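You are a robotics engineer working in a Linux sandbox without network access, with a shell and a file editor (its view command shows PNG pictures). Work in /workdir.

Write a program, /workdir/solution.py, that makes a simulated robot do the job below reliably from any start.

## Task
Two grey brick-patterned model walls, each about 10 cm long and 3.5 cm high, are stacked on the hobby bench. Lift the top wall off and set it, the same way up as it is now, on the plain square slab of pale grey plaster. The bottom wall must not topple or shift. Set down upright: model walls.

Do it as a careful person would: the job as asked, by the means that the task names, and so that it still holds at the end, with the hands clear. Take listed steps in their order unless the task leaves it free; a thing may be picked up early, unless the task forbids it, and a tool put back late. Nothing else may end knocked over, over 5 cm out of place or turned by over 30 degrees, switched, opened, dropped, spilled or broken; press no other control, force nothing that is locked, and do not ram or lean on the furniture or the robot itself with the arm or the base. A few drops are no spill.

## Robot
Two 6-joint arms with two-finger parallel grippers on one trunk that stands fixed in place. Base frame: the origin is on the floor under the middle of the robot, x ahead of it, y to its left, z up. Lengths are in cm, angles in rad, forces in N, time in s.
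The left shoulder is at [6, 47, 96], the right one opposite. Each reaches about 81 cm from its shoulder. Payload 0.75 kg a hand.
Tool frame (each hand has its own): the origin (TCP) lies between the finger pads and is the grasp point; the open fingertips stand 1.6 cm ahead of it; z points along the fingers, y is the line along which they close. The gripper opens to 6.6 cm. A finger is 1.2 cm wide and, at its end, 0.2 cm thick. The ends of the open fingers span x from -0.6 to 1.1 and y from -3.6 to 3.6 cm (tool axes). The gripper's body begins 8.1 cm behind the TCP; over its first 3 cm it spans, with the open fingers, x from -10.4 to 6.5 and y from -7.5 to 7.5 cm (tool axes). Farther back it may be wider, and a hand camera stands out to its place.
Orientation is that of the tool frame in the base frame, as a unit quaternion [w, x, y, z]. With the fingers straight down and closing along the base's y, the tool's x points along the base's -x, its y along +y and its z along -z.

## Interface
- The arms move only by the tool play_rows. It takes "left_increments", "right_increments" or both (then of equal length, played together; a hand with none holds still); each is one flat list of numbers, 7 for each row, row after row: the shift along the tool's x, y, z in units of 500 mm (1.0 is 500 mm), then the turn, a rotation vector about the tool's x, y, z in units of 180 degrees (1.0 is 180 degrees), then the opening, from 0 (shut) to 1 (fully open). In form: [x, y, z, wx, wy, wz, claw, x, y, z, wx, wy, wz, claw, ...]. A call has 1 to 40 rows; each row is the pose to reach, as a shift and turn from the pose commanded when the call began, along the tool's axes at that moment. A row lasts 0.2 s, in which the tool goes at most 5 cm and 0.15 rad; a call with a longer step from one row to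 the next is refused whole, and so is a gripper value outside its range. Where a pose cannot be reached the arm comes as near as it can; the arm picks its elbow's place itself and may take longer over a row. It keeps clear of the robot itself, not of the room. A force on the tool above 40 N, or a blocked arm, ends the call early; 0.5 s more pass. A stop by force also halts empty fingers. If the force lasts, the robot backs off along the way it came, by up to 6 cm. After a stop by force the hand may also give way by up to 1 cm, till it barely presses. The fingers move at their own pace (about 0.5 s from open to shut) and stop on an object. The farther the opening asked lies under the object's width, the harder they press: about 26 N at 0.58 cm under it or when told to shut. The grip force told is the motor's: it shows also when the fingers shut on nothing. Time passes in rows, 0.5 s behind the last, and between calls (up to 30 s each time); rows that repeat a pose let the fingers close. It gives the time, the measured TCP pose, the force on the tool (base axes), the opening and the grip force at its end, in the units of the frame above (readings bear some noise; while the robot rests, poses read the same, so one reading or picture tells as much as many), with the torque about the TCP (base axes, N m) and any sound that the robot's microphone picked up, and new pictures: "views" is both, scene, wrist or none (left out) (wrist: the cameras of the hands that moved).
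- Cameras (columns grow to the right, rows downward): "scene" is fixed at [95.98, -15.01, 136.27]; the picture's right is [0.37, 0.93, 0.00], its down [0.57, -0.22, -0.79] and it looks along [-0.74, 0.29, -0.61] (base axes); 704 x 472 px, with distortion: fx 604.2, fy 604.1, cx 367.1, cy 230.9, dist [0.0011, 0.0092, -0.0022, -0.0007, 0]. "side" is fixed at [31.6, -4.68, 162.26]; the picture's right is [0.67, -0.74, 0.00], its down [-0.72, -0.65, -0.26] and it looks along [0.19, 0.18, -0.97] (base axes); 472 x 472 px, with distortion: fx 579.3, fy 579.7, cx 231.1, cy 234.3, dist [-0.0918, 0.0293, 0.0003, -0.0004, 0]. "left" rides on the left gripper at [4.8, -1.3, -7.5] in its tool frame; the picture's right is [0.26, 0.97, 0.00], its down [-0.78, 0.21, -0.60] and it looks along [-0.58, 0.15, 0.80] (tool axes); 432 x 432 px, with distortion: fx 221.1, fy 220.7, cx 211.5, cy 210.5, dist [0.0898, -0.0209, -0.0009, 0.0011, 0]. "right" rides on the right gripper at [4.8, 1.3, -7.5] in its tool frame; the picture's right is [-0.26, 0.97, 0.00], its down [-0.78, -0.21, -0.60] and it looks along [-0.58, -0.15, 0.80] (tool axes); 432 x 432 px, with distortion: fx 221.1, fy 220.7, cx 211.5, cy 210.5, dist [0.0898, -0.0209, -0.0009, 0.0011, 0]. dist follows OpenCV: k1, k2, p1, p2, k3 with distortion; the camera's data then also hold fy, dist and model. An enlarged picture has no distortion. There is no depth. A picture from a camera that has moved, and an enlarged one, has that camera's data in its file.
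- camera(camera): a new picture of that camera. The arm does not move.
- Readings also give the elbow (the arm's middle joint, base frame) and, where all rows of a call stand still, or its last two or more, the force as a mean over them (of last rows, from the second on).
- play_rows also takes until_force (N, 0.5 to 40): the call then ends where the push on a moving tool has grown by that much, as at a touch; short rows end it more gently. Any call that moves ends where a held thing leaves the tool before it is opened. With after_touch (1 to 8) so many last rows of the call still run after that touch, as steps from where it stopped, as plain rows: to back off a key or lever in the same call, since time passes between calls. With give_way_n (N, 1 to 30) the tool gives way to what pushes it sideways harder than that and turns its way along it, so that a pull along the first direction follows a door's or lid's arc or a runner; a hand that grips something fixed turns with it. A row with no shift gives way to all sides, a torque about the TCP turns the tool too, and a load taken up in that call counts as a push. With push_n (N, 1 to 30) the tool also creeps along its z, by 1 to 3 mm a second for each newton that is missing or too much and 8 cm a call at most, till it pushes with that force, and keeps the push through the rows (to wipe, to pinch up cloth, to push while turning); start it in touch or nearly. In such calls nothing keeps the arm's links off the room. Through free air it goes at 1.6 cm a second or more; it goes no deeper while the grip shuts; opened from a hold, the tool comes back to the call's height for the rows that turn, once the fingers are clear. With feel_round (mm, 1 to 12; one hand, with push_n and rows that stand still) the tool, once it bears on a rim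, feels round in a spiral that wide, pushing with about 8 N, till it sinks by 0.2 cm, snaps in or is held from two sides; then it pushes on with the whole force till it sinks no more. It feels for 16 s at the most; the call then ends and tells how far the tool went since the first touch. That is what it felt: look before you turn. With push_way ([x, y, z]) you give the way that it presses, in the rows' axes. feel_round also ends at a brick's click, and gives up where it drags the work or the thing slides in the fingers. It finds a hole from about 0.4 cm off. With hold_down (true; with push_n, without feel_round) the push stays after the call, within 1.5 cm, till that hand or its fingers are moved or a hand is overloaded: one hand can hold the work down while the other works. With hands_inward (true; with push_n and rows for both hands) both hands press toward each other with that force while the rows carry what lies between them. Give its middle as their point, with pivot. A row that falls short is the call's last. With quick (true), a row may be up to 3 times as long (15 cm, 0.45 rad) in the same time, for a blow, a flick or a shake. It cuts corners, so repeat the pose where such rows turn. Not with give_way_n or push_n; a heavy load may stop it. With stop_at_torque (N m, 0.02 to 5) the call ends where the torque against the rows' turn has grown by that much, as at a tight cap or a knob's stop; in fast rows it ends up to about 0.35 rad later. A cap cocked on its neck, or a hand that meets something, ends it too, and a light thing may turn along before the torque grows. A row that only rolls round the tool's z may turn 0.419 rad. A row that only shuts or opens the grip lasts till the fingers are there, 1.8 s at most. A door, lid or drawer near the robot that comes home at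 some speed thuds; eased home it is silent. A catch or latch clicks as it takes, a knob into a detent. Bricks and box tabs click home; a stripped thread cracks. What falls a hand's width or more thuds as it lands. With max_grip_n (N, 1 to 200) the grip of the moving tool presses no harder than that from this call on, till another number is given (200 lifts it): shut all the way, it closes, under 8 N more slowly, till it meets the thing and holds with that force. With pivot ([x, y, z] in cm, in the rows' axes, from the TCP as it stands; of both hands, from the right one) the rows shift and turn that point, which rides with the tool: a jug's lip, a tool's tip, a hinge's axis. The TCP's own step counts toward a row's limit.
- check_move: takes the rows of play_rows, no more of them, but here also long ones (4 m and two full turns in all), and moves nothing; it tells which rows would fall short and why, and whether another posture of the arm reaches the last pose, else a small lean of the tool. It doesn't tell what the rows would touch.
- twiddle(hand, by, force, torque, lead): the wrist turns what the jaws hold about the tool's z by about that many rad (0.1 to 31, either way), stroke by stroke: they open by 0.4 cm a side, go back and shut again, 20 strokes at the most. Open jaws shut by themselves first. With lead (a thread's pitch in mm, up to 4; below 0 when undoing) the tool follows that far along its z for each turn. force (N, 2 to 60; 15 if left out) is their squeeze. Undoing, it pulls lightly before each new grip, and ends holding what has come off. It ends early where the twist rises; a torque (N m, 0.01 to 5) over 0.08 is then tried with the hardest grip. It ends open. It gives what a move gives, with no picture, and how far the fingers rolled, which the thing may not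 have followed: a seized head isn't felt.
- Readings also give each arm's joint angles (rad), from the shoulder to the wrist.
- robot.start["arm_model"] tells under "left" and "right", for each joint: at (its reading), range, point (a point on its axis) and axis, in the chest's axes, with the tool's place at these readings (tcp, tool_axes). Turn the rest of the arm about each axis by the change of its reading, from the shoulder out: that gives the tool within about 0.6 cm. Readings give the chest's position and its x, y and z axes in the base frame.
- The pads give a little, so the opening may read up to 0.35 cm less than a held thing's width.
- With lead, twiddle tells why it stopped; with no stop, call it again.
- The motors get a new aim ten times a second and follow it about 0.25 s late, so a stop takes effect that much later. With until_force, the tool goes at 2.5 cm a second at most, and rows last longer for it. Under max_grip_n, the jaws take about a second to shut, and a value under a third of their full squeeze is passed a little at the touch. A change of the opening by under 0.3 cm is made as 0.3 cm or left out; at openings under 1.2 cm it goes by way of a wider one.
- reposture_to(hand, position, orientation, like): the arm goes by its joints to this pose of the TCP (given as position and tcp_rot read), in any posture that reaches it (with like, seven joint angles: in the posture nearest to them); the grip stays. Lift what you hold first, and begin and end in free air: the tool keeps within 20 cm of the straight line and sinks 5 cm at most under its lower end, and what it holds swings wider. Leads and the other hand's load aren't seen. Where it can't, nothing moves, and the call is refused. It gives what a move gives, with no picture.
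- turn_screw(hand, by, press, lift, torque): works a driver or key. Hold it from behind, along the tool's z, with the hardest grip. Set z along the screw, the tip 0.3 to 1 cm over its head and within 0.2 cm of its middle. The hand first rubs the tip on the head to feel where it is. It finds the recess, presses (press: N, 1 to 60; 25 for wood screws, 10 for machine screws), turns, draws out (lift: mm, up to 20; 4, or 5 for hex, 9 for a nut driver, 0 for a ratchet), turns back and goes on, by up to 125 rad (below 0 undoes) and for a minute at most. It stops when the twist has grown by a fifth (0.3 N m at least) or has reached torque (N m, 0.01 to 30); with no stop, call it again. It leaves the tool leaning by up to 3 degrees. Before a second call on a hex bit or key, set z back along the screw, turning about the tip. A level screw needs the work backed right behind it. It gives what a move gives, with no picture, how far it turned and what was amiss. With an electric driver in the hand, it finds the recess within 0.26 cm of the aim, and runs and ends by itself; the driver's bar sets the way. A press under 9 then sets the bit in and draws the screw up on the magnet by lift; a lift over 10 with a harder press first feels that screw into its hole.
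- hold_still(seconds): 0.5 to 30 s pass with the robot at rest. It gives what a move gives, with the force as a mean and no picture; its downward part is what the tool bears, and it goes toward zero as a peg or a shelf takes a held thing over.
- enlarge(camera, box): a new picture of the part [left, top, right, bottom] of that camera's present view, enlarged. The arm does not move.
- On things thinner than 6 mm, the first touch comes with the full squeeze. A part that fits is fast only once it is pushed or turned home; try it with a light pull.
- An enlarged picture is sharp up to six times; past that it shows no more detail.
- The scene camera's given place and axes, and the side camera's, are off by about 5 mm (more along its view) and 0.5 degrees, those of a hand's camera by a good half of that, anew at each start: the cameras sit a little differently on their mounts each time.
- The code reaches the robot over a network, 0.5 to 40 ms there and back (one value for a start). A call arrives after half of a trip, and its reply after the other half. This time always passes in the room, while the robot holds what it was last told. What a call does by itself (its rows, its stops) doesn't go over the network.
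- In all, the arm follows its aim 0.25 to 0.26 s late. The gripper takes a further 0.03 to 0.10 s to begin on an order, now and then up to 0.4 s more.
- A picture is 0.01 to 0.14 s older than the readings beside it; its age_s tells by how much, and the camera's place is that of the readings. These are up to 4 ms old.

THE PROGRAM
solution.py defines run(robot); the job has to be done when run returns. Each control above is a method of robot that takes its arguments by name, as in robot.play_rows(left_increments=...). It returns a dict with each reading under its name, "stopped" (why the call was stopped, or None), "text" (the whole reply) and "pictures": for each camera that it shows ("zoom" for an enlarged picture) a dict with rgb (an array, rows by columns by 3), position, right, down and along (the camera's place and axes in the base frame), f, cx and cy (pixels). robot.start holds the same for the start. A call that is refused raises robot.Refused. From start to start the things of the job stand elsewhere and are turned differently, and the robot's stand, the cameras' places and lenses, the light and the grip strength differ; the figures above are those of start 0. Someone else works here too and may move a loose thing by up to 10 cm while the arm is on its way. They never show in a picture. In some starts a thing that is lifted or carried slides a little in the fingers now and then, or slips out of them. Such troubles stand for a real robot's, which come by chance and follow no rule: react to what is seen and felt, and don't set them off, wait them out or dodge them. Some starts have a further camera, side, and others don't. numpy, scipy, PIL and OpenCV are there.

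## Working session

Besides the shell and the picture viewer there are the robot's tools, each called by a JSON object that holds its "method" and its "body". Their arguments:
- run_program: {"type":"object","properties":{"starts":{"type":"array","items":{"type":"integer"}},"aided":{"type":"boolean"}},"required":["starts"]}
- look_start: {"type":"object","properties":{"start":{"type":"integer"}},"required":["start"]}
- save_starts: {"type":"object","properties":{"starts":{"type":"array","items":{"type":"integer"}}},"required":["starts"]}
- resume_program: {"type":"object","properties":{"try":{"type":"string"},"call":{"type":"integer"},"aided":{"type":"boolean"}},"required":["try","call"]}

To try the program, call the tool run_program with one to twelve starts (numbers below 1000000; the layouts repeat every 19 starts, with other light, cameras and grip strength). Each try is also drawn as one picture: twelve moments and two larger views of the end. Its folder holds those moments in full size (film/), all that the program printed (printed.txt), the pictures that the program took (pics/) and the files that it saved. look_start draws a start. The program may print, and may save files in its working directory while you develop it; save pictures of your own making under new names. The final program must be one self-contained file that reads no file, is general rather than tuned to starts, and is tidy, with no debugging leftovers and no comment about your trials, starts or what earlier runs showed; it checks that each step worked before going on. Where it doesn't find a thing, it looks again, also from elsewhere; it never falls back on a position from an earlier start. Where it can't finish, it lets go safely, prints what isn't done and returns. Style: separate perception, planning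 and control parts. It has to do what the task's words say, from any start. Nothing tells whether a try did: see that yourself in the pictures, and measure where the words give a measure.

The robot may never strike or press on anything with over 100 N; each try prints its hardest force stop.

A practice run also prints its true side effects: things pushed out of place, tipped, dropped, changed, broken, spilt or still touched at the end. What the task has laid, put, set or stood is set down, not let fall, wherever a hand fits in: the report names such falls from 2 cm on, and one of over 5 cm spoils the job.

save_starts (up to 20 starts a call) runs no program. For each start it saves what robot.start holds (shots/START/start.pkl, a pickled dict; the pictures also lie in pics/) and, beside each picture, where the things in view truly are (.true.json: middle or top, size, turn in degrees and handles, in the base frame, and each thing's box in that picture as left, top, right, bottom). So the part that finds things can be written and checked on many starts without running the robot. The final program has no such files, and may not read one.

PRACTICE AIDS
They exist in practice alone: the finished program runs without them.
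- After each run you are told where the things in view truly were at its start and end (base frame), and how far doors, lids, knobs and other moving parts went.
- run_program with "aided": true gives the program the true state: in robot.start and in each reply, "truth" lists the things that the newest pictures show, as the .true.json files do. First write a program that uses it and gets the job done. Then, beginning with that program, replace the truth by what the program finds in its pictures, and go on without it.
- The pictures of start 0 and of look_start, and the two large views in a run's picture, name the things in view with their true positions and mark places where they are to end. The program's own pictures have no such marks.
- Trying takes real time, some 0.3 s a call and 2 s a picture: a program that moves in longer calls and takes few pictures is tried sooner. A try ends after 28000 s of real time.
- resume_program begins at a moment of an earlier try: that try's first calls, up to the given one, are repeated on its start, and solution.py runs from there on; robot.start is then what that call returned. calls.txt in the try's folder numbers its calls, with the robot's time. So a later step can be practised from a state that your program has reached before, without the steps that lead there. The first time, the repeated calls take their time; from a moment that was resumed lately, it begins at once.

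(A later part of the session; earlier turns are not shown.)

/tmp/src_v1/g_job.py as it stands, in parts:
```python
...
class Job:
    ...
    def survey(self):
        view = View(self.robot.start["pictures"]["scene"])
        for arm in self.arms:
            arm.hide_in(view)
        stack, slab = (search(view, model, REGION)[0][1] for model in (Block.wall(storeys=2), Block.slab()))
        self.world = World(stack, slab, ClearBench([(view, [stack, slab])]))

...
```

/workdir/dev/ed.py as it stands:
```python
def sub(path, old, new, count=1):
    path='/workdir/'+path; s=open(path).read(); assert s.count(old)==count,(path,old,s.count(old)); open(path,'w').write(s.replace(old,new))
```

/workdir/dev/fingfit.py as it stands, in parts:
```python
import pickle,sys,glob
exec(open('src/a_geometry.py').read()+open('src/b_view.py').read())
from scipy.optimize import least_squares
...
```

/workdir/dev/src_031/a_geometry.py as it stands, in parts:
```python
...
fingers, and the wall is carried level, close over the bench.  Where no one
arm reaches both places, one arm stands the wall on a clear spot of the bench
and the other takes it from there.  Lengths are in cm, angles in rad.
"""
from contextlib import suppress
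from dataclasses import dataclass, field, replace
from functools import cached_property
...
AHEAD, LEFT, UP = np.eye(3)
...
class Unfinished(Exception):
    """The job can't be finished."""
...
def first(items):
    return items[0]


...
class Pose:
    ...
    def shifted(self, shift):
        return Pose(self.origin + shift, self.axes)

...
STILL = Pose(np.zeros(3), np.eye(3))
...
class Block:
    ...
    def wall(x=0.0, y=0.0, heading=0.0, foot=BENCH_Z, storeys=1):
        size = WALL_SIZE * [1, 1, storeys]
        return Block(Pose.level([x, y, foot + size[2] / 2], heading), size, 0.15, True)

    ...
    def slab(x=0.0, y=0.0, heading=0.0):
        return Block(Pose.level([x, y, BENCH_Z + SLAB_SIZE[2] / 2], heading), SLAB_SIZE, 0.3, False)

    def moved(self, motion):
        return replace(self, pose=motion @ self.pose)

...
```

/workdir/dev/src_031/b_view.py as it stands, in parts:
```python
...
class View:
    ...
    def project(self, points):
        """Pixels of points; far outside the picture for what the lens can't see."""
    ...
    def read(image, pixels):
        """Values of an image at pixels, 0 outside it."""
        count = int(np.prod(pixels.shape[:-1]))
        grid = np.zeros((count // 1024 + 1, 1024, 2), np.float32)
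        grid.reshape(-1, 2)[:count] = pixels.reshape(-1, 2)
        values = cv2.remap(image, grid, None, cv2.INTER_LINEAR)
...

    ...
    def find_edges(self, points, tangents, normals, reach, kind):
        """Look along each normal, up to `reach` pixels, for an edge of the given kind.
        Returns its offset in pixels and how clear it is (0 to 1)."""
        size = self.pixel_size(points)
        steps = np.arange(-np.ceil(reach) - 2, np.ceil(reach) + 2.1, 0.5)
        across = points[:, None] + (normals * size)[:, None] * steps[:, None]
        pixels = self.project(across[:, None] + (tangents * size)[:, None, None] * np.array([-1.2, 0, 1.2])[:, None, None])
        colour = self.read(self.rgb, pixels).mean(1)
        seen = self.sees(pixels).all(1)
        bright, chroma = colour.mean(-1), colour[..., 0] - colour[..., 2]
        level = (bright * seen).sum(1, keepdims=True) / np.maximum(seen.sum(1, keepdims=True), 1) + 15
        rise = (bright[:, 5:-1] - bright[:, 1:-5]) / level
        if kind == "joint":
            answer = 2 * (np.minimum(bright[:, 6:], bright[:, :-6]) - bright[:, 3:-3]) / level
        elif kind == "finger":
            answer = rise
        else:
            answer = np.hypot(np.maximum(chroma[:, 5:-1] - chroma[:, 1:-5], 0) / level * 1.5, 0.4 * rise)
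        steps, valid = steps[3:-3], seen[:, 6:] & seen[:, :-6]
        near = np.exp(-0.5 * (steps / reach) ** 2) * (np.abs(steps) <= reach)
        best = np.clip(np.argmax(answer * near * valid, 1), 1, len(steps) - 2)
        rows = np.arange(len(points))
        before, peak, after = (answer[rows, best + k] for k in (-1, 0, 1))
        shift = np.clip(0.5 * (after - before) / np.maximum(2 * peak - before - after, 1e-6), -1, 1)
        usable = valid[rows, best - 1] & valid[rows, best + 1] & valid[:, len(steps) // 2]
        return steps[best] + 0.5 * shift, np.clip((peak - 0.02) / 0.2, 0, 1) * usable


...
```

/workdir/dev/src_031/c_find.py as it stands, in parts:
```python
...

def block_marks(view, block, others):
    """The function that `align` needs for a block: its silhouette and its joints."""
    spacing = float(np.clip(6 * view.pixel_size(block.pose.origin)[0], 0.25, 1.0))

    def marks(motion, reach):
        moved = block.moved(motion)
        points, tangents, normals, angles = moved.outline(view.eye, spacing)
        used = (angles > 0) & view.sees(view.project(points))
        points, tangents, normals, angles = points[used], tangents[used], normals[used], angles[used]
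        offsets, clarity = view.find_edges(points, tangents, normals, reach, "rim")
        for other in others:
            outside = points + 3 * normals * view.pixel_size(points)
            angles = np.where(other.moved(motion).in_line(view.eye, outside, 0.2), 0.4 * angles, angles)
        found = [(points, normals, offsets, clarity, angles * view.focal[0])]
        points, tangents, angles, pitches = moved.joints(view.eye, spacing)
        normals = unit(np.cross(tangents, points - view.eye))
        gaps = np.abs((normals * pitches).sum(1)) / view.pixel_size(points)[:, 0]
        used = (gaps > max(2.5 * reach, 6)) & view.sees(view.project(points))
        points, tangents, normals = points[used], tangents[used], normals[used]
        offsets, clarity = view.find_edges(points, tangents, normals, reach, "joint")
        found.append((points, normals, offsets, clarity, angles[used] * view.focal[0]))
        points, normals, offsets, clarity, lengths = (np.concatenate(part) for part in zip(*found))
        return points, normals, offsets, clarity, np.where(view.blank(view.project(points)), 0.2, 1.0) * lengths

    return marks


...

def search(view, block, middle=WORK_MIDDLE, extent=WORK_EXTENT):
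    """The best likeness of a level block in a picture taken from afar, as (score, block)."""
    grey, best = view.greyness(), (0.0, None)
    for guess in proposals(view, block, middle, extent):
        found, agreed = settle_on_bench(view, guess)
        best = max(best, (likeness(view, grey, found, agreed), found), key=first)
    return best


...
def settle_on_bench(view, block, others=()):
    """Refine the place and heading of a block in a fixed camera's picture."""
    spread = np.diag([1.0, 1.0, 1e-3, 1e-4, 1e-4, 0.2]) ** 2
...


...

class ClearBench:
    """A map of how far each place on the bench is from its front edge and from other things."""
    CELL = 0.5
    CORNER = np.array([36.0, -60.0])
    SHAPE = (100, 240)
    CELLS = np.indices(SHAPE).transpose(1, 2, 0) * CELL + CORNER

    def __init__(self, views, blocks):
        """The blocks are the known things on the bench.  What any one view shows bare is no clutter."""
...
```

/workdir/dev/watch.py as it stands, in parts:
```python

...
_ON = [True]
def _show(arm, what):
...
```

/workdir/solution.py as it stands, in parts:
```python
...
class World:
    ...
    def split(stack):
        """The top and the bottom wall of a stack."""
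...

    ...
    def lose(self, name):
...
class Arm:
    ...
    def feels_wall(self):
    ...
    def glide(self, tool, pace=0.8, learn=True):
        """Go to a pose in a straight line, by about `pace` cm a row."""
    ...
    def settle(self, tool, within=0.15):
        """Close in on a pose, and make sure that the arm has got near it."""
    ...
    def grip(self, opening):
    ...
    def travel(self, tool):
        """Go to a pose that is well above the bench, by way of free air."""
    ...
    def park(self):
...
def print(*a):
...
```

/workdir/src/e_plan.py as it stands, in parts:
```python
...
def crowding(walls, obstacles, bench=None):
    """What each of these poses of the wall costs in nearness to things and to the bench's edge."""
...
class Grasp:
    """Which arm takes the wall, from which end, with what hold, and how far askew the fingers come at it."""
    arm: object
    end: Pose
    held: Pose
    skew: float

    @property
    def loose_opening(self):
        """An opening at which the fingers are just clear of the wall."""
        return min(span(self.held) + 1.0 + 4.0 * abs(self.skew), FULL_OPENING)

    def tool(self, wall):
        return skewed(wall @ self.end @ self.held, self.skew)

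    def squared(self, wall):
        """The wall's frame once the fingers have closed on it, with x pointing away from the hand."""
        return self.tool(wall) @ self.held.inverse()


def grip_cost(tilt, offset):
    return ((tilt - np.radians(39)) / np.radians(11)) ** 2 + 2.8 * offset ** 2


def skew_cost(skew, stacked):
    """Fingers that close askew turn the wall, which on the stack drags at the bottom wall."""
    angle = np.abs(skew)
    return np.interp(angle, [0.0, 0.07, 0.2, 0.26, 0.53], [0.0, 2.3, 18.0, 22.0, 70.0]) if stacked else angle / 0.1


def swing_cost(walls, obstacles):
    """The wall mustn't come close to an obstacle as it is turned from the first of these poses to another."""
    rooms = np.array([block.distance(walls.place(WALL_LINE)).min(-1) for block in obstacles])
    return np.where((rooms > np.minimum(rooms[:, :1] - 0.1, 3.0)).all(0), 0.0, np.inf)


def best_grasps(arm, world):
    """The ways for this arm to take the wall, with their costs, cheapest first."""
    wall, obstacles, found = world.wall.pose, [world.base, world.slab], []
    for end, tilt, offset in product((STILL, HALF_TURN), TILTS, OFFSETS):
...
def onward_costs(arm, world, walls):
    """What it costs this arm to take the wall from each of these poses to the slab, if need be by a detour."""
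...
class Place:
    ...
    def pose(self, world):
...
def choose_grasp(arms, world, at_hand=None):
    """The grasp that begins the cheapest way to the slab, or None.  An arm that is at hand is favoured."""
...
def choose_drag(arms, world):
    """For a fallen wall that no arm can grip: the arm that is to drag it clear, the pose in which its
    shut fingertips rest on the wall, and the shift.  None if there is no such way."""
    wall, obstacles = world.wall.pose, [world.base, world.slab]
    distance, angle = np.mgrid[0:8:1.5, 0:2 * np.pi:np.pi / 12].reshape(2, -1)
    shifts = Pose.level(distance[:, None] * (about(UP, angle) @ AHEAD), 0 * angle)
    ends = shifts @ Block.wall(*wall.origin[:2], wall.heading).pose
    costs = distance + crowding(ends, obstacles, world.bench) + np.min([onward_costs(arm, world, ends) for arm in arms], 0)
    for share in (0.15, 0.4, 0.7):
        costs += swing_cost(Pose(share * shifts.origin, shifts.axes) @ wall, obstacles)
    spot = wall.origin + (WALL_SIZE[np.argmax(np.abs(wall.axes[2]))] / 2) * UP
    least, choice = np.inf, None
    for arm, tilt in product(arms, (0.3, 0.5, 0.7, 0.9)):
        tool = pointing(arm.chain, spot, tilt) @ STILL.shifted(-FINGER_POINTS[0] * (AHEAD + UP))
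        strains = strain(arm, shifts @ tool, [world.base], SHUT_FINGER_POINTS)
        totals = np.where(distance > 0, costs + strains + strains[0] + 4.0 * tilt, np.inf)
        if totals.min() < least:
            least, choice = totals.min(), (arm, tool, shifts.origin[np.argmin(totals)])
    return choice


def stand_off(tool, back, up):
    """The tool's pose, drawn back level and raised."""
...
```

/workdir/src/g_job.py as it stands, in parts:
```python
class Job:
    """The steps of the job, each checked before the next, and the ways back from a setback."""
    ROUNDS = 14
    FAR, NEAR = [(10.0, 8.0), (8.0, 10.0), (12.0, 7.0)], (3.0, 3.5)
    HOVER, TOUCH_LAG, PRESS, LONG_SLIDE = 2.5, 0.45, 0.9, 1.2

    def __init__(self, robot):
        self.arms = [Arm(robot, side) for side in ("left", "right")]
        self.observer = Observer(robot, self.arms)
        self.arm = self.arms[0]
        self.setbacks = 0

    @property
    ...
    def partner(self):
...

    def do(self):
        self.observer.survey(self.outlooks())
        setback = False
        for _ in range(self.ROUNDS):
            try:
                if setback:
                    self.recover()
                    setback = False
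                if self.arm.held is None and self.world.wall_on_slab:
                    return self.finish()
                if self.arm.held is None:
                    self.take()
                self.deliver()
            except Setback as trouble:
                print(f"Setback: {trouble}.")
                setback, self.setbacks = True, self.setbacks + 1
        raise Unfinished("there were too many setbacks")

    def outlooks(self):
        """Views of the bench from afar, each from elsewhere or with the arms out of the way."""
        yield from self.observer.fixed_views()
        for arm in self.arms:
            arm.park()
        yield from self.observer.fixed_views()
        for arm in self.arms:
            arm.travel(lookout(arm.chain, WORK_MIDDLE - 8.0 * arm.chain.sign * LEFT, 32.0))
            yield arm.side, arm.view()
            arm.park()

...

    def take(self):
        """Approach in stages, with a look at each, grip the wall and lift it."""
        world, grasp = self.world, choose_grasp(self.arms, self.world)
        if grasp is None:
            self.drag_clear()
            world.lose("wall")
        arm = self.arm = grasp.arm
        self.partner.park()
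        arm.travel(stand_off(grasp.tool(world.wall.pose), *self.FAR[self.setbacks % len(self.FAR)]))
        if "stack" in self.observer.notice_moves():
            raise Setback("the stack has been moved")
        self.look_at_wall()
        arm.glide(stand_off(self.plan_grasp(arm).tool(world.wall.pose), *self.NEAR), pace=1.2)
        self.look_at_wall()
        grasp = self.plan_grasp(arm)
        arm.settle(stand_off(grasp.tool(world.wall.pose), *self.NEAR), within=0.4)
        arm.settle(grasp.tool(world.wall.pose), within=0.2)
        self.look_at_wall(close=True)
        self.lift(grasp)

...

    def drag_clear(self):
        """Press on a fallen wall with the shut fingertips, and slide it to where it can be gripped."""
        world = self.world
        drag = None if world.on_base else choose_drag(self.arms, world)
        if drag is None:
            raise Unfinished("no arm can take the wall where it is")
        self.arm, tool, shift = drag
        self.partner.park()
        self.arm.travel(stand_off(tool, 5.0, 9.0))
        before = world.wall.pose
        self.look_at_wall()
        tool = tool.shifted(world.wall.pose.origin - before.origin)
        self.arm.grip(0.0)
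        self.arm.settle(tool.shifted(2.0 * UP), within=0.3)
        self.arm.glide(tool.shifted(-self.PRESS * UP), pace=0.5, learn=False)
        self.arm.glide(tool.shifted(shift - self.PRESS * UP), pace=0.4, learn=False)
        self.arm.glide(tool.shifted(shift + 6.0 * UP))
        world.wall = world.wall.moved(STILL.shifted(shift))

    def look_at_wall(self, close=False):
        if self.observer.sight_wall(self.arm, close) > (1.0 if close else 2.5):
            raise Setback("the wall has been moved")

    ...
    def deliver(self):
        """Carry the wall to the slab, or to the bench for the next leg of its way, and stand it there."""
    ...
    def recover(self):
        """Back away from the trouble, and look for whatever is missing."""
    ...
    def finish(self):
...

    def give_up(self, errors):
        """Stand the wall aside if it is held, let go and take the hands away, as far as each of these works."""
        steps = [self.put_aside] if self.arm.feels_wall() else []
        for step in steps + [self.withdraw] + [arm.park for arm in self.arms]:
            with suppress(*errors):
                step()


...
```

```bash
cd /workdir && cp -r src dev/src_032 && grep -l -i "refus" runs/*/printed.txt | wc -l; python3 - <<'EOF'
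exec(open('/workdir/dev/ed.py').read())
sub('src/a_geometry.py','''arm reaches both places, one arm stands the wall on a clear spot of the bench
and the other takes it from there.  Lengths are in cm, angles in rad.
''','''arm reaches both places, one arm stands the wall on a clear spot of the bench
and the other takes it from there.  Each step is checked by sight and by touch;
a thing that has been moved, or a wall that has slipped from the fingers, is
looked for again.  Lengths are in cm, angles in rad.
''')
sub('src/b_view.py','''        pixels = self.project(across[:, None] + (tangents * size)[:, None, None] * np.array([-1.2, 0, 1.2])[:, None, None])
''','''        along = (tangents * size)[:, None, None] * np.array([-1.2, 0, 1.2])[:, None, None]
        pixels = self.project(across[:, None] + along)
''')
sub('src/e_plan.py','''    costs = distance + crowding(ends, obstacles, world.bench) + np.min([onward_costs(arm, world, ends) for arm in arms], 0)
''','''    costs = distance + crowding(ends, obstacles, world.bench)
    costs += np.min([onward_costs(arm, world, ends) for arm in arms], 0)
''')
sub('src/g_job.py','''    ROUNDS = 14
''','''    MOST_SETBACKS, MOST_STEPS = 10, 14
''')
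sub('src/g_job.py','''        self.arm = self.arms[0]
        self.setbacks = 0
''','''        self.arm = self.arms[0]
''')
s=open('src/g_job.py').read()
a,b=s.index('    def do(self):'),s.index('    def outlooks(self):')
s=s[:a]+'''    @property
    def placed(self):
        """Whether the wall has been seen standing on the slab, free of the fingers."""
        world = self.world
        return world is not None and self.arm.held is None and "wall" not in world.missing and world.wall_on_slab

    def do(self):
        self.observer.survey(self.outlooks())
        for setbacks in range(self.MOST_SETBACKS + 1):
            try:
                if setbacks:
                    self.recover()
                self.move_wall(self.FAR[setbacks % len(self.FAR)])
                return self.finish()
            except Setback as trouble:
                print(f"Setback: {trouble}.")
        raise Unfinished("there were too many setbacks")

    def move_wall(self, first_look):
        """Take whichever step is next, till the wall stands on the slab."""
        for _ in range(self.MOST_STEPS):
            if self.placed:
                return
            if self.arm.held is not None:
                self.deliver()
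            elif grasp := choose_grasp(self.arms, self.world):
                self.take(grasp, first_look)
            else:
                self.drag_clear()
        raise Unfinished("the arms find no way to bring it there")

'''+s[b:]
open('src/g_job.py','w').write(s)
sub('src/g_job.py','''    def take(self):
        """Approach in stages, with a look at each, grip the wall and lift it."""
        world, grasp = self.world, choose_grasp(self.arms, self.world)
        if grasp is None:
            self.drag_clear()
            world.lose("wall")
        arm = self.arm = grasp.arm
        self.partner.park()
        arm.travel(stand_off(grasp.tool(world.wall.pose), *self.FAR[self.setbacks % len(self.FAR)]))
''','''    def take(self, grasp, first_look):
        """Approach in stages, with a look at each, grip the wall and lift it.
        `first_look` is how far back and how far up the hand stops first."""
        world = self.world
        arm = self.arm = grasp.arm
        self.partner.park()
        arm.travel(stand_off(grasp.tool(world.wall.pose), *first_look))
''')
s=open('src/g_job.py').read()
a,b=s.index('    def drag_clear(self):'),s.index('    def look_at_wall(')
s=s[:a]+'''    def drag_clear(self):
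        """Press on a fallen wall with the shut fingertips, slide it to where it can be gripped, and find it there."""
        world = self.world
        drag = None if world.on_base else choose_drag(self.arms, world)
        if drag is None:
            raise Unfinished("no arm can take the wall where it is")
        arm, tool, shift = drag
        self.arm, before = arm, world.wall.pose
        self.partner.park()
        arm.travel(stand_off(tool, 5.0, 9.0))
        self.look_at_wall()
        tool = tool.shifted(world.wall.pose.origin - before.origin)
        arm.grip(0.0)
        arm.settle(tool.shifted(2.0 * UP), within=0.3)
        world.missing.add("wall")
        arm.glide(tool.shifted(-self.PRESS * UP), pace=0.5, learn=False)
        arm.glide(tool.shifted(shift - self.PRESS * UP), pace=0.4, learn=False)
        world.wall = world.wall.moved(STILL.shifted(shift))
        arm.glide(tool.shifted(shift + 6.0 * UP))
        self.recover()

'''+s[b:]
a=s.index('    def give_up(')
s=s[:a]+'''    def give_up(self, reason):
        """Say what isn't done.  Then stand the wall aside if it is held, let go and
        take the hands away, as far as each of these still works."""
        undone = "the hands are not parked" if self.placed else "the top wall does not stand on the slab"
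        print(f"Not done: {undone}, since {reason}.")
        steps = [self.put_aside] if self.arm.feels_wall() else []
        for step in steps + [self.withdraw] + [arm.park for arm in self.arms]:
            try:
                step()
            except Exception as trouble:
                print(f"Not done: {step.__name__.replace('_', ' ')}, since {trouble}.")


def run(robot):
    job = Job(robot)
    try:
        job.do()
    except Exception as reason:
        job.give_up(reason)
'''
open('src/g_job.py','w').write(s)
sub('src/a_geometry.py','from contextlib import suppress\n','')
EOF
grep -n "suppress" src/*.py; python3 -m pyflakes --version 2>/dev/null; ./build.sh final; python3 - <<'EOF'
import ast,re
s=open('/workdir/solution.py').read();t=ast.parse(s)
names=set()
for n in ast.walk(t):
    if isinstance(n,(ast.FunctionDef,ast.ClassDef)): names.add(n.name)
    if isinstance(n,ast.Name) and isinstance(n.ctx,ast.Store) and n.id.isupper(): names.add(n.id)
    if isinstance(n,ast.alias): names.add(n.asname or n.name)
print([n for n in names if len(re.findall(r'\b'+n+r'\b',s))<2])
for f in ast.walk(t):
    if isinstance(f,ast.FunctionDef):
        st={n.id for n in ast.walk(f) if isinstance(n,ast.Name) and isinstance(n.ctx,ast.Store)}|{a.arg for a in f.args.args}
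        ld={n.id for n in ast.walk(f) if isinstance(n,ast.Name) and isinstance(n.ctx,ast.Load)}
        u=st-ld-{'_','self'}
        if u: print(f.name,u)
print([ (i+1,len(l)) for i,l in enumerate(s.split('\n')) if len(l)>120])
EOF
grep -n "settle_on_bench\|\.relief\|slab_stays" solution.py
```

```text
0
['__matmul__', 'run', '__getitem__']
[]
616:        found, agreed = settle_on_bench(view, guess)
739:def settle_on_bench(view, block, others=()):
872:        self.relief *= np.sign(frame.axes[:, 1] @ self.wall.pose.axes[:, 1])
893:        self.slab_stays = False
983:                self.slab_stays = slab.pose.apart(self.world.slab.pose)[0] < self.CAMERA_ERROR / 2
1004:        world.wall = with_top_side(wall, world.wall.pose, world.relief * np.clip(side, -1, 1))
1077:        world.slab = slab or (world.slab if self.slab_stays else world.lose("slab"))
```

```bash
cd /workdir && python3 - <<'EOF'
exec(open('/workdir/dev/ed.py').read())
s=open('src/c_find.py').read()
a,b=s.index('def settle_on_bench('),s.index('class ClearBench:')
blk=s[a:b]; s=s[:a]+s[b:]
blk=blk.replace('def settle_on_bench(view, block, others=()):','def settle_on_bench(view, block):').replace('block_marks(view, block, others)','block_marks(view, block, [])')
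i=s.index('def search(view')
s=s[:i]+blk+s[i:]
open('src/c_find.py','w').write(s)
EOF
grep -n "Job\.\|take\b" dev/moved.py dev/watch.py | head; ./build.sh && echo built
```

```text
dev/moved.py:36:_pp3 = Job.plan_place
dev/moved.py:41:Job.plan_place = _pp4
dev/moved.py:42:_tk = Job.take
dev/moved.py:47:Job.take = _tk2
dev/watch.py:8:_g3, _gl3, _lift3 = Arm.grip, Arm.glide, Job.lift
dev/watch.py:18:Arm.grip, Job.lift = _g4, _lift4
built
```

{"method": "run_program", "body": {"starts": [1012,1013,1014,1015,1016,1017,1018,1019,1020,1021,1022,1023]}}

```text
start 1012: the program ran to its end; ended at 66 s after 45 calls; force stops 0; side effects: none; picture: runs/033_start1012/film.png
truly, at the start (base frame, cm): model wall middle [67.2, 15.0, 85.4], turned -90.0 degrees; plaster model base middle [58.6, -2.8, 80.9], turned 174.0 degrees; model wall middle [67.2, 15.0, 81.8], turned -90.0 degrees
truly, at the end (base frame, cm): model wall middle [59.0, -2.4, 83.6], turned -63.0 degrees; plaster model base middle [58.6, -2.8, 80.9], turned 174.0 degrees; model wall middle [67.2, 15.0, 81.8], turned -88.0 degrees
truly, parts that move: battery tester slider slides from 0 (shut) to 30 (open) mm: 0 at the start, 0 to 0 on the way, 0 at the end
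leg: left span 2.2 tilt 60 off 0.7 skew 15 | slid 0.4 cm 2 deg
The top wall stands on the slab.

start 1013: the program ran to its end; ended at 117 s after 81 calls; force stops 0; side effects: none; picture: runs/033_start1013/film.png
truly, at the start (base frame, cm): model wall middle [53.9, 15.0, 85.4], turned -90.0 degrees; plaster model base middle [55.9, -15.6, 80.9], turned 87.0 degrees; model wall middle [53.9, 15.0, 81.8], turned -90.0 degrees
truly, at the end (base frame, cm): model wall middle [56.1, -15.5, 83.6], turned -112.0 degrees; plaster model base middle [55.9, -15.6, 80.9], turned 87.0 degrees; model wall middle [53.9, 15.0, 81.8], turned -90.0 degrees
truly, parts that move: orange gamepad left thumb stick turns from 0 (shut) to 20 (open) degrees: -0 at the start, -0 to -0 on the way, -0 at the end
leg: left span 2.2 tilt 36 off -0.0 skew 0 | slid 0.1 cm 0 deg
leg: right span 2.2 tilt 45 off -0.0 skew -6 | slid 0.0 cm 1 deg
The top wall stands on the slab.

start 1014: the program ran to its end; ended at 121 s after 81 calls; force stops 0; side effects: none; picture: runs/033_start1014/film.png
truly, at the start (base frame, cm): model wall middle [58.0, 5.0, 85.4], turned -90.0 degrees; plaster model base middle [63.1, -8.8, 80.9], turned -94.0 degrees; model wall middle [58.0, 5.0, 81.8], turned -90.0 degrees
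truly, at the end (base frame, cm): model wall middle [63.2, -8.7, 83.6], turned -140.0 degrees; plaster model base middle [63.1, -8.8, 80.9], turned -94.0 degrees; model wall middle [58.0, 5.0, 81.8], turned -90.0 degrees
leg: left span 2.2 tilt 45 off 0.7 skew 2 | slid 0.1 cm 3 deg
leg: right span 2.2 tilt 39 off -0.0 skew -15 | slid 0.1 cm 3 deg
The top wall stands on the slab.

start 1015: the program ran to its end; ended at 125 s after 84 calls; force stops 0; side effects: none; picture: runs/033_start1015/film.png
truly, at the start (base frame, cm): model wall middle [58.0, 16.1, 85.4], turned -90.0 degrees; plaster model base middle [65.9, -8.0, 80.9], turned 100.0 degrees; model wall middle [58.0, 16.1, 81.8], turned -90.0 degrees
truly, at the end (base frame, cm): model wall middle [66.2, -8.3, 83.6], turned -140.0 degrees; plaster model base middle [65.9, -8.0, 80.9], turned 100.0 degrees; model wall middle [58.0, 16.1, 81.8], turned -90.0 degrees
truly, parts that move: battery tester slider slides from 0 (shut) to 30 (open) mm: 0 at the start, 0 to 0 on the way, 0 at the end
leg: left span 2.2 tilt 42 off -0.0 skew 0 | slid 0.8 cm 5 deg
leg: right span 2.2 tilt 45 off -0.0 skew -12 | slid 0.1 cm 2 deg
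The top wall stands on the slab.

start 1016: the program ran to its end; ended at 114 s after 79 calls; force stops 0; side effects: none; picture: runs/033_start1016/film.png
truly, at the start (base frame, cm): model wall middle [63.0, 14.8, 85.4], turned -90.0 degrees; plaster model base middle [60.6, -15.4, 80.9], turned 33.0 degrees; model wall middle [63.0, 14.8, 81.8], turned -90.0 degrees; dice tower middle [62.5, 74.5, 88.5], turned 0.0 degrees; nickel middle [57.9, 93.5, 80.5], turned 111.0 degrees; quarter middle [61.5, 92.9, 80.5], turned 19.0 degrees
truly, at the end (base frame, cm): model wall middle [60.6, -15.3, 83.6], turned -117.0 degrees; plaster model base middle [60.6, -15.4, 80.9], turned 33.0 degrees; model wall middle [63.0, 14.8, 81.8], turned -90.0 degrees
leg: left span 2.2 tilt 51 off -0.0 skew 4 | slid 0.8 cm 2 deg
leg: right span 2.2 tilt 42 off -0.0 skew -24 | slid 1.5 cm 6 deg
The top wall stands on the slab.

start 1017: the program ran to its end; ended at 124 s after 83 calls; force stops 0; side effects: none; picture: runs/033_start1017/film.png
truly, at the start (base frame, cm): model wall middle [58.0, 12.7, 85.4], turned -90.0 degrees; plaster model base middle [58.1, -12.4, 80.9], turned -3.0 degrees; model wall middle [58.0, 12.7, 81.8], turned -90.0 degrees; dice tower middle [57.5, 89.5, 88.5], turned 0.0 degrees
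truly, at the end (base frame, cm): model wall middle [58.5, -12.3, 83.6], turned -118.0 degrees; plaster model base middle [58.1, -12.4, 80.9], turned -3.0 degrees; model wall middle [58.0, 12.7, 81.8], turned -90.0 degrees
truly, parts that move: teal gamepad right thumb stick turns from 0 (shut) to 20 (open) degrees: -0 at the start, -0 to -0 on the way, -0 at the end
leg: left span 2.2 tilt 45 off -0.0 skew 0 | slid 1.1 cm 5 deg
leg: right span 2.2 tilt 42 off -0.0 skew -9 | slid 0.2 cm 1 deg
The top wall stands on the slab.

start 1018: the program ran to its end; ended at 68 s after 45 calls; force stops 0; side effects: none; picture: runs/033_start1018/film.png
truly, at the start (base frame, cm): model wall middle [58.0, 23.7, 85.4], turned -90.0 degrees; plaster model base middle [59.8, 1.5, 80.9], turned 156.0 degrees; model wall middle [58.0, 23.7, 81.8], turned -90.0 degrees; rechargeable battery middle [77.4, 33.5, 83.0], turned -90.0 degrees; rechargeable battery middle [77.4, 37.5, 83.0], turned -90.0 degrees; rechargeable battery middle [77.4, 29.5, 83.0], turned -90.0 degrees; rechargeable battery middle [77.4, 41.5, 83.0], turned -90.0 degrees; battery rack middle [79.5, 35.5, 80.9], turned -90.0 degrees; alkaline battery middle [81.6, 33.5, 83.0], turned -90.0 degrees; alkaline battery middle [81.6, 37.5, 83.0], turned -90.0 degrees; alkaline battery middle [81.6, 41.5, 83.0], turned -90.0 degrees
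truly, at the end (base frame, cm): model wall middle [59.7, 1.6, 83.6], turned -43.0 degrees; plaster model base middle [59.8, 1.5, 80.9], turned 155.0 degrees; model wall middle [58.0, 23.7, 81.8], turned -90.0 degrees
leg: left span 2.2 tilt 45 off -0.0 skew 0 | slid 0.1 cm 1 deg
The top wall stands on the slab.

start 1019: the program ran to its end; ended at 122 s after 84 calls; force stops 0; side effects: none; picture: runs/033_start1019/film.png
truly, at the start (base frame, cm): model wall middle [58.0, 3.4, 85.4], turned -90.0 degrees; plaster model base middle [64.2, -19.3, 80.9], turned 21.0 degrees; model wall middle [58.0, 3.4, 81.8], turned -90.0 degrees; dice tower middle [57.5, 79.5, 88.5], turned 0.0 degrees; quarter middle [56.5, 97.9, 80.5], turned 19.0 degrees; game cartridge middle [70.8, 85.0, 84.2], turned -90.0 degrees; dime middle [54.3, 102.9, 80.5], turned 44.0 degrees; arcade token middle [58.1, 101.3, 80.5], turned -48.0 degrees
truly, at the end (base frame, cm): model wall middle [64.0, -19.1, 83.6], turned -127.0 degrees; plaster model base middle [64.2, -19.3, 80.9], turned 21.0 degrees; model wall middle [58.0, 3.4, 81.8], turned -90.0 degrees
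truly, parts that move: teal gamepad left thumb stick turns from 0 (shut) to 20 (open) degrees: -0 at the start, -0 to -0 on the way, -0 at the end; teal gamepad right thumb stick turns from 0 (shut) to 20 (open) degrees: -0 at the start, -0 to -0 on the way, -0 at the end; orange gamepad left thumb stick turns from 0 (shut) to 20 (open) degrees: -0 at the start, -0 to -0 on the way, -0 at the end
leg: left span 2.2 tilt 51 off 0.7 skew 4 | slid 0.2 cm 1 deg
leg: right span 2.2 tilt 39 off -0.0 skew -4 | slid 0.4 cm 1 deg
The top wall stands on the slab.

start 1020: the program ran to its end; ended at 123 s after 84 calls; force stops 0; side effects: none; picture: runs/033_start1020/film.png
truly, at the start (base frame, cm): model wall middle [58.0, 5.0, 85.4], turned -90.0 degrees; plaster model base middle [60.7, -20.2, 80.9], turned 114.0 degrees; model wall middle [58.0, 5.0, 81.8], turned -90.0 degrees; art brush middle [75.0, -13.5, 80.5], turned -82.0 degrees; palette with green paint middle [76.5, -35.0, 80.4], turned -90.0 degrees
truly, at the end (base frame, cm): model wall middle [60.9, -20.1, 83.6], turned -117.0 degrees; plaster model base middle [60.7, -20.2, 80.9], turned 114.0 degrees; model wall middle [58.0, 5.0, 81.8], turned -90.0 degrees
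truly, parts that move: orange gamepad left thumb stick turns from 0 (shut) to 20 (open) degrees: -0 at the start, -0 to -0 on the way, -0 at the end; orange gamepad left stick base turns from 0 (shut) to 20 (open) degrees: 0 at the start, 0 to 0 on the way, 0 at the end; orange gamepad right thumb stick turns from 0 (shut) to 20 (open) degrees: -0 at the start, -0 to -0 on the way, -0 at the end; orange gamepad right stick base turns from 0 (shut) to 20 (open) degrees: 0 at the start, 0 to 0 on the way, 0 at the end
leg: left span 2.2 tilt 48 off 0.7 skew 2 | slid 0.2 cm 2 deg
leg: right span 2.2 tilt 42 off -0.0 skew -12 | slid 0.2 cm 1 deg
The top wall stands on the slab.

start 1021: the program ran to its end; ended at 120 s after 83 calls; force stops 0; side effects: none; picture: runs/033_start1021/film.png
truly, at the start (base frame, cm): model wall middle [53.9, 10.0, 85.4], turned -90.0 degrees; plaster model base middle [58.6, -10.6, 80.9], turned -23.0 degrees; model wall middle [53.9, 10.0, 81.8], turned -90.0 degrees
truly, at the end (base frame, cm): model wall middle [58.9, -10.4, 83.6], turned -121.0 degrees; plaster model base middle [58.6, -10.6, 80.9], turned -23.0 degrees; model wall middle [53.9, 10.0, 81.8], turned -90.0 degrees
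leg: left span 2.2 tilt 36 off -0.0 skew 0 | slid 0.5 cm 2 deg
leg: right span 2.2 tilt 42 off -0.0 skew 0 | slid 0.5 cm 1 deg
The top wall stands on the slab.

start 1022: the program ran to its end; ended at 60 s after 43 calls; force stops 0; side effects: none; picture: runs/033_start1022/film.png
truly, at the start (base frame, cm): model wall middle [58.0, 12.8, 85.4], turned -90.0 degrees; plaster model base middle [55.4, 0.0, 80.9], turned 177.0 degrees; model wall middle [58.0, 12.8, 81.8], turned -90.0 degrees
truly, at the end (base frame, cm): model wall middle [55.4, -0.1, 83.6], turned -55.0 degrees; plaster model base middle [55.4, 0.0, 80.9], turned 177.0 degrees; model wall middle [58.0, 12.8, 81.8], turned -90.0 degrees
truly, parts that move: resin curing box door turns from 0 (shut) to 120 (open) degrees: 0 at the start, 0 to 0 on the way, 0 at the end; resin curing box time dial turns from 0 (shut) to 120 (open) degrees: 0 at the start, 0 to 0 on the way, 0 at the end; resin curing box start button slides from 0 (shut) to 3 (open) mm: -0 at the start, -0 to -0 on the way, -0 at the end
leg: left span 2.2 tilt 42 off -0.0 skew 0 | slid 0.2 cm 1 deg
The top wall stands on the slab.

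start 1023: the program ran to its end; ended at 127 s after 81 calls; force stops 0; side effects: none; picture: runs/033_start1023/film.png
truly, at the start (base frame, cm): model wall middle [63.1, 10.0, 85.4], turned -90.0 degrees; plaster model base middle [64.7, -19.4, 80.9], turned -159.0 degrees; model wall middle [63.1, 10.0, 81.8], turned -90.0 degrees; art brush middle [75.0, -23.5, 80.5], turned -82.0 degrees
truly, at the end (base frame, cm): model wall middle [64.9, -19.4, 83.6], turned -129.0 degrees; plaster model base middle [64.7, -19.4, 80.9], turned -159.0 degrees; model wall middle [63.1, 10.0, 81.8], turned -89.0 degrees
truly, parts that move: resin curing box time dial turns from 0 (shut) to 120 (open) degrees: 0 at the start, 0 to 0 on the way, 0 at the end; resin curing box door turns from 0 (shut) to 120 (open) degrees: 0 at the start, 0 to 0 on the way, 0 at the end; resin curing box start button slides from 0 (shut) to 3 (open) mm: -0 at the start, -0 to -0 on the way, -0 at the end
leg: left span 2.2 tilt 54 off 0.7 skew 6 | slid 0.1 cm 2 deg
leg: right span 2.2 tilt 45 off -0.0 skew -15 | slid 0.3 cm 1 deg
The top wall stands on the slab.
```

{"method": "run_program", "body": {"starts": [1024,1025,1026,1027,1028,1029,1030,1031,1032,1033,1034,1035]}}

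```text
start 1024: the program ran to its end; ended at 123 s after 81 calls; force stops 0; side effects: none; picture: runs/034_start1024/film.png
truly, at the start (base frame, cm): model wall middle [58.0, 14.9, 85.4], turned -90.0 degrees; plaster model base middle [64.3, -12.9, 80.9], turned -18.0 degrees; model wall middle [58.0, 14.9, 81.8], turned -90.0 degrees; dice tower middle [57.5, 69.5, 88.5], turned 0.0 degrees; nickel middle [52.9, 88.5, 80.5], turned 111.0 degrees; quarter middle [56.5, 87.9, 80.5], turned 19.0 degrees; dime middle [54.3, 92.9, 80.5], turned 44.0 degrees; quarter middle [52.7, 95.9, 80.5], turned -23.0 degrees; coin dish middle [55.5, 93.5, 80.6], turned -90.0 degrees; arcade token middle [58.1, 91.3, 80.5], turned -48.0 degrees; arcade token middle [56.9, 95.1, 80.5], turned -115.0 degrees; quarter middle [53.3, 99.3, 80.5], turned -90.0 degrees; arcade token middle [57.5, 98.5, 80.5], turned 178.0 degrees; game cartridge middle [70.8, 75.0, 84.2], turned -90.0 degrees; game cartridge middle [75.3, 75.0, 84.2], turned -90.0 degrees
truly, at the end (base frame, cm): model wall middle [64.2, -12.8, 83.6], turned -131.0 degrees; plaster model base middle [64.3, -12.9, 80.9], turned -18.0 degrees; model wall middle [58.0, 14.9, 81.8], turned -90.0 degrees
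leg: left span 2.2 tilt 42 off -0.0 skew 0 | slid 0.6 cm 2 deg
leg: right span 2.2 tilt 42 off -0.0 skew -15 | slid 0.7 cm 4 deg
The top wall stands on the slab.

start 1025: the program ran to its end; ended at 118 s after 81 calls; force stops 0; side effects: none; picture: runs/034_start1025/film.png
truly, at the start (base frame, cm): model wall middle [53.7, 10.0, 85.4], turned -90.0 degrees; plaster model base middle [60.4, -13.8, 80.9], turned -164.0 degrees; model wall middle [53.7, 10.0, 81.8], turned -90.0 degrees; dice tower middle [57.5, 74.5, 88.5], turned 0.0 degrees; nickel middle [52.9, 93.5, 80.5], turned 111.0 degrees; quarter middle [56.5, 92.9, 80.5], turned 19.0 degrees; dime middle [54.3, 97.9, 80.5], turned 44.0 degrees; arcade token middle [58.1, 96.3, 80.5], turned -48.0 degrees; coin dish middle [55.5, 98.5, 80.6], turned -90.0 degrees; quarter middle [52.7, 100.9, 80.5], turned -23.0 degrees; game cartridge middle [70.8, 80.0, 84.2], turned -90.0 degrees; arcade token middle [56.9, 100.1, 80.5], turned -115.0 degrees
truly, at the end (base frame, cm): model wall middle [60.6, -13.9, 83.6], turned -120.0 degrees; plaster model base middle [60.4, -13.8, 80.9], turned -164.0 degrees; model wall middle [53.7, 10.0, 81.8], turned -90.0 degrees
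leg: left span 2.2 tilt 36 off -0.0 skew 0 | slid 0.1 cm 1 deg
leg: right span 2.2 tilt 45 off 0.7 skew 0 | slid 0.4 cm 6 deg
The top wall stands on the slab.

start 1026: the program ran to its end; ended at 70 s after 50 calls; force stops 0; side effects: none; picture: runs/034_start1026/film.png
truly, at the start (base frame, cm): model wall middle [54.7, 15.0, 85.4], turned -90.0 degrees; plaster model base middle [54.9, 0.8, 80.9], turned -88.0 degrees; model wall middle [54.7, 15.0, 81.8], turned -90.0 degrees; rechargeable battery middle [77.4, 34.5, 83.0], turned -90.0 degrees; rechargeable battery middle [77.4, 38.5, 83.0], turned -90.0 degrees; owl figure middle [80.0, 23.0, 82.9], turned -90.0 degrees; robot figure middle [80.0, 16.5, 83.0], turned -90.0 degrees; rechargeable battery middle [77.4, 42.5, 83.0], turned -90.0 degrees; print tray middle [80.0, 16.5, 80.6], turned -90.0 degrees; golem figure middle [80.0, 10.0, 82.6], turned -90.0 degrees
truly, at the end (base frame, cm): model wall middle [54.9, 0.7, 83.6], turned -52.0 degrees; plaster model base middle [54.9, 0.8, 80.9], turned -88.0 degrees; model wall middle [54.8, 15.0, 81.8], turned -90.0 degrees
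leg: left span 2.2 tilt 39 off -0.0 skew 0 | slid 0.1 cm 1 deg
The top wall stands on the slab.

start 1027: the program ran to its end; ended at 67 s after 49 calls; force stops 0; side effects: none; picture: runs/034_start1027/film.png
truly, at the start (base frame, cm): model wall middle [51.9, 5.0, 85.4], turned -90.0 degrees; plaster model base middle [62.9, -4.4, 80.9], turned 16.0 degrees; model wall middle [51.9, 5.0, 81.8], turned -90.0 degrees; art brush middle [75.0, -28.5, 80.5], turned -82.0 degrees; die middle [77.5, -18.0, 80.8], turned -50.0 degrees
truly, at the end (base frame, cm): model wall middle [63.0, -4.3, 83.6], turned -121.0 degrees; plaster model base middle [62.9, -4.4, 80.9], turned 16.0 degrees; model wall middle [51.9, 5.0, 81.8], turned -90.0 degrees
leg: right span 2.2 tilt 51 off -0.0 skew 0 | slid 0.4 cm 1 deg
The top wall stands on the slab.

start 1028: the program ran to its end; ended at 66 s after 47 calls; force stops 0; side effects: none; picture: runs/034_start1028/film.png
truly, at the start (base frame, cm): model wall middle [61.7, 15.0, 85.4], turned -90.0 degrees; plaster model base middle [53.5, 0.2, 80.9], turned 146.0 degrees; model wall middle [61.7, 15.0, 81.8], turned -90.0 degrees; rechargeable battery middle [77.4, 34.5, 83.0], turned -90.0 degrees; rechargeable battery middle [77.4, 38.5, 83.0], turned -90.0 degrees; rechargeable battery middle [77.4, 42.5, 83.0], turned -90.0 degrees; owl figure middle [80.0, 23.0, 82.9], turned -90.0 degrees; rechargeable battery middle [77.4, 46.5, 83.0], turned -90.0 degrees; battery rack middle [79.5, 40.5, 80.9], turned -90.0 degrees
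truly, at the end (base frame, cm): model wall middle [53.3, 0.1, 83.6], turned -69.0 degrees; plaster model base middle [53.5, 0.2, 80.9], turned 146.0 degrees; model wall middle [61.7, 15.0, 81.8], turned -90.0 degrees
truly, parts that move: battery tester slider slides from 0 (shut) to 30 (open) mm: 0 at the start, 0 to 0 on the way, 0 at the end
leg: left span 2.2 tilt 51 off -0.0 skew 4 | slid 1.0 cm 3 deg
The top wall stands on the slab.

start 1029: the program ran to its end; ended at 66 s after 48 calls; force stops 0; side effects: none; picture: runs/034_start1029/film.png
truly, at the start (base frame, cm): model wall middle [58.0, 11.2, 85.4], turned -90.0 degrees; plaster model base middle [56.6, -2.8, 80.9], turned -87.0 degrees; model wall middle [58.0, 11.2, 81.8], turned -90.0 degrees
truly, at the end (base frame, cm): model wall middle [56.6, -2.9, 83.6], turned -43.0 degrees; plaster model base middle [56.6, -2.8, 80.9], turned -87.0 degrees; model wall middle [58.0, 11.2, 81.8], turned -90.0 degrees
leg: left span 2.2 tilt 42 off -0.0 skew 0 | slid 0.7 cm 3 deg
The top wall stands on the slab.

start 1030: the program ran to its end; ended at 121 s after 80 calls; force stops 0; side effects: none; picture: runs/034_start1030/film.png
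truly, at the start (base frame, cm): model wall middle [58.0, 7.0, 85.4], turned -90.0 degrees; plaster model base middle [65.1, -11.2, 80.9], turned -128.0 degrees; model wall middle [58.0, 7.0, 81.8], turned -90.0 degrees; dice tower middle [57.5, 79.5, 88.5], turned 0.0 degrees; dime middle [54.3, 102.9, 80.5], turned 44.0 degrees; game cartridge middle [70.8, 85.0, 84.2], turned -90.0 degrees; coin dish middle [55.5, 103.5, 80.6], turned -90.0 degrees
truly, at the end (base frame, cm): model wall middle [65.2, -11.2, 83.6], turned -153.0 degrees; plaster model base middle [65.1, -11.2, 80.9], turned -129.0 degrees; model wall middle [58.0, 7.0, 81.8], turned -90.0 degrees
leg: left span 2.2 tilt 48 off -0.0 skew 0 | slid 0.1 cm 2 deg
leg: right span 2.2 tilt 42 off -0.0 skew 0 | slid 0.1 cm 1 deg
The top wall stands on the slab.

start 1031: the program ran to its end; ended at 102 s after 71 calls; force stops 0; side effects: none; picture: runs/034_start1031/film.png
truly, at the start (base frame, cm): model wall middle [67.2, 15.0, 85.4], turned -90.0 degrees; plaster model base middle [58.6, -2.8, 80.9], turned 174.0 degrees; model wall middle [67.2, 15.0, 81.8], turned -90.0 degrees; rechargeable battery middle [77.4, 34.5, 83.0], turned -90.0 degrees; rechargeable battery middle [77.4, 38.5, 83.0], turned -90.0 degrees; rechargeable battery middle [77.4, 42.5, 83.0], turned -90.0 degrees; owl figure middle [80.0, 23.0, 82.9], turned -90.0 degrees; rechargeable battery middle [77.4, 46.5, 83.0], turned -90.0 degrees; battery rack middle [79.5, 40.5, 80.9], turned -90.0 degrees; alkaline battery middle [81.6, 38.5, 83.0], turned -90.0 degrees; robot figure middle [80.0, 16.5, 83.0], turned -90.0 degrees; alkaline battery middle [81.6, 42.5, 83.0], turned -90.0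 degrees; print tray middle [80.0, 16.5, 80.6], turned -90.0 degrees; alkaline battery middle [81.6, 46.5, 83.0], turned -90.0 degrees; golem figure middle [80.0, 10.0, 82.6], turned -90.0 degrees
truly, at the end (base frame, cm): model wall middle [59.2, -2.7, 83.6], turned -66.0 degrees; plaster model base middle [58.6, -2.8, 80.9], turned 174.0 degrees; model wall middle [67.2, 14.9, 81.8], turned -89.0 degrees
leg: left span 2.2 tilt 60 off 0.7 skew 15 | slid 2.3 cm 1 deg
leg: left span 2.2 tilt 60 off 0.7 skew 15 | slid 2.1 cm 1 deg
leg: left span 2.2 tilt 60 off 0.7 skew 15 | slid 0.2 cm 4 deg
The top wall stands on the slab.

start 1032: the program ran to its end; ended at 124 s after 85 calls; force stops 0; side effects: none; picture: runs/034_start1032/film.png
truly, at the start (base frame, cm): model wall middle [53.9, 15.0, 85.4], turned -90.0 degrees; plaster model base middle [55.9, -15.6, 80.9], turned 87.0 degrees; model wall middle [53.9, 15.0, 81.8], turned -90.0 degrees
truly, at the end (base frame, cm): model wall middle [55.9, -15.3, 83.6], turned -112.0 degrees; plaster model base middle [55.9, -15.6, 80.9], turned 87.0 degrees; model wall middle [53.9, 15.0, 81.8], turned -90.0 degrees
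truly, parts that move: orange gamepad left thumb stick turns from 0 (shut) to 20 (open) degrees: -0 at the start, -0 to -0 on the way, -0 at the end
leg: left span 2.2 tilt 36 off -0.0 skew 0 | slid 0.4 cm 1 deg
leg: right span 2.2 tilt 45 off -0.0 skew -6 | slid 0.4 cm 1 deg
The top wall stands on the slab.

start 1033: the program ran to its end; ended at 138 s after 91 calls; force stops 1, the hardest at 40 N; side effects: none; picture: runs/034_start1033/film.png
truly, at the start (base frame, cm): model wall middle [58.0, 5.0, 85.4], turned -90.0 degrees; plaster model base middle [63.1, -8.8, 80.9], turned -94.0 degrees; model wall middle [58.0, 5.0, 81.8], turned -90.0 degrees
truly, at the end (base frame, cm): model wall middle [63.3, -8.6, 83.6], turned -140.0 degrees; plaster model base middle [63.1, -8.8, 80.9], turned -94.0 degrees; model wall middle [58.0, 5.0, 81.8], turned -90.0 degrees
STOP stopped in row 4 (left hand): the force on the tool passed its limit at 40 N (the readings are from after the stop); the commanded pose is now the mea slack 2.0 w 2.07
leg: left span 2.2 tilt 60 off 0.7 skew 0 | slid 0.1 cm 1 deg
leg: right span 2.2 tilt 39 off -0.0 skew -30 | slid 0.1 cm 1 deg
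The top wall stands on the slab.

start 1034: the program ran to its end; ended at 122 s after 81 calls; force stops 0; side effects: none; picture: runs/034_start1034/film.png
truly, at the start (base frame, cm): model wall middle [58.0, 16.1, 85.4], turned -90.0 degrees; plaster model base middle [65.9, -8.0, 80.9], turned 100.0 degrees; model wall middle [58.0, 16.1, 81.8], turned -90.0 degrees; dice tower middle [57.5, 69.5, 88.5], turned 0.0 degrees; nickel middle [52.9, 88.5, 80.5], turned 111.0 degrees; quarter middle [56.5, 87.9, 80.5], turned 19.0 degrees; dime middle [54.3, 92.9, 80.5], turned 44.0 degrees; quarter middle [52.7, 95.9, 80.5], turned -23.0 degrees; coin dish middle [55.5, 93.5, 80.6], turned -90.0 degrees; arcade token middle [58.1, 91.3, 80.5], turned -48.0 degrees; arcade token middle [56.9, 95.1, 80.5], turned -115.0 degrees; quarter middle [53.3, 99.3, 80.5], turned -90.0 degrees; arcade token middle [57.5, 98.5, 80.5], turned 178.0 degrees; game cartridge middle [70.8, 75.0, 84.2], turned -90.0 degrees
truly, at the end (base frame, cm): model wall middle [66.0, -8.1, 83.6], turned -141.0 degrees; plaster model base middle [65.9, -8.0, 80.9], turned 100.0 degrees; model wall middle [58.0, 16.1, 81.8], turned -90.0 degrees; dice tower middle [57.5, 69.5, 88.5], turned 0.0 degrees
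leg: left span 2.2 tilt 42 off -0.0 skew 0 | slid 0.1 cm 1 deg
leg: right span 2.2 tilt 45 off -0.0 skew -15 | slid 0.2 cm 1 deg
The top wall stands on the slab.

start 1035: the program ran to its end; ended at 206 s after 113 calls; force stops 0; side effects: none; picture: runs/034_start1035/film.png
truly, at the start (base frame, cm): model wall middle [63.0, 14.8, 85.4], turned -90.0 degrees; plaster model base middle [60.6, -15.4, 80.9], turned 33.0 degrees; model wall middle [63.0, 14.8, 81.8], turned -90.0 degrees; dice tower middle [62.5, 74.5, 88.5], turned 0.0 degrees; quarter middle [61.5, 92.9, 80.5], turned 19.0 degrees; coin dish middle [60.5, 98.5, 80.6], turned -90.0 degrees; quarter middle [58.3, 104.3, 80.5], turned -90.0 degrees
truly, at the end (base frame, cm): model wall middle [60.8, -15.6, 83.6], turned -121.0 degrees; plaster model base middle [60.6, -15.4, 80.9], turned 33.0 degrees; model wall middle [63.0, 14.8, 81.8], turned -90.0 degrees
truly, parts that move: teal gamepad left thumb stick turns from 0 (shut) to 20 (open) degrees: -0 at the start, -0 to -0 on the way, -0 at the end
leg: left span 2.2 tilt 51 off -0.0 skew 4 | slid 0.5 cm 2 deg
STOP stopped in row 15 (right hand): the held thing left the tool; the commanded pose is now the measured one slack 8.0 w 0.0
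Setback: stopped in row 15 (right hand): the held thing left the tool; the commanded pose is now the measured one.
fallen 1.03 (array([58.1 , -9.18, 83.37]), array([-0.16, -0.22,  0.96]))
fallen 1.02 (array([57.59, -9.41, 83.14]), array([-0.17, -0.23,  0.96]))
top side: like 1.00 z [-0.14  0.23  0.96] rolls 0
leg: right span 2.2 tilt 39 off -0.0 skew 0 | slid 0.1 cm 1 deg
The top wall stands on the slab.
```

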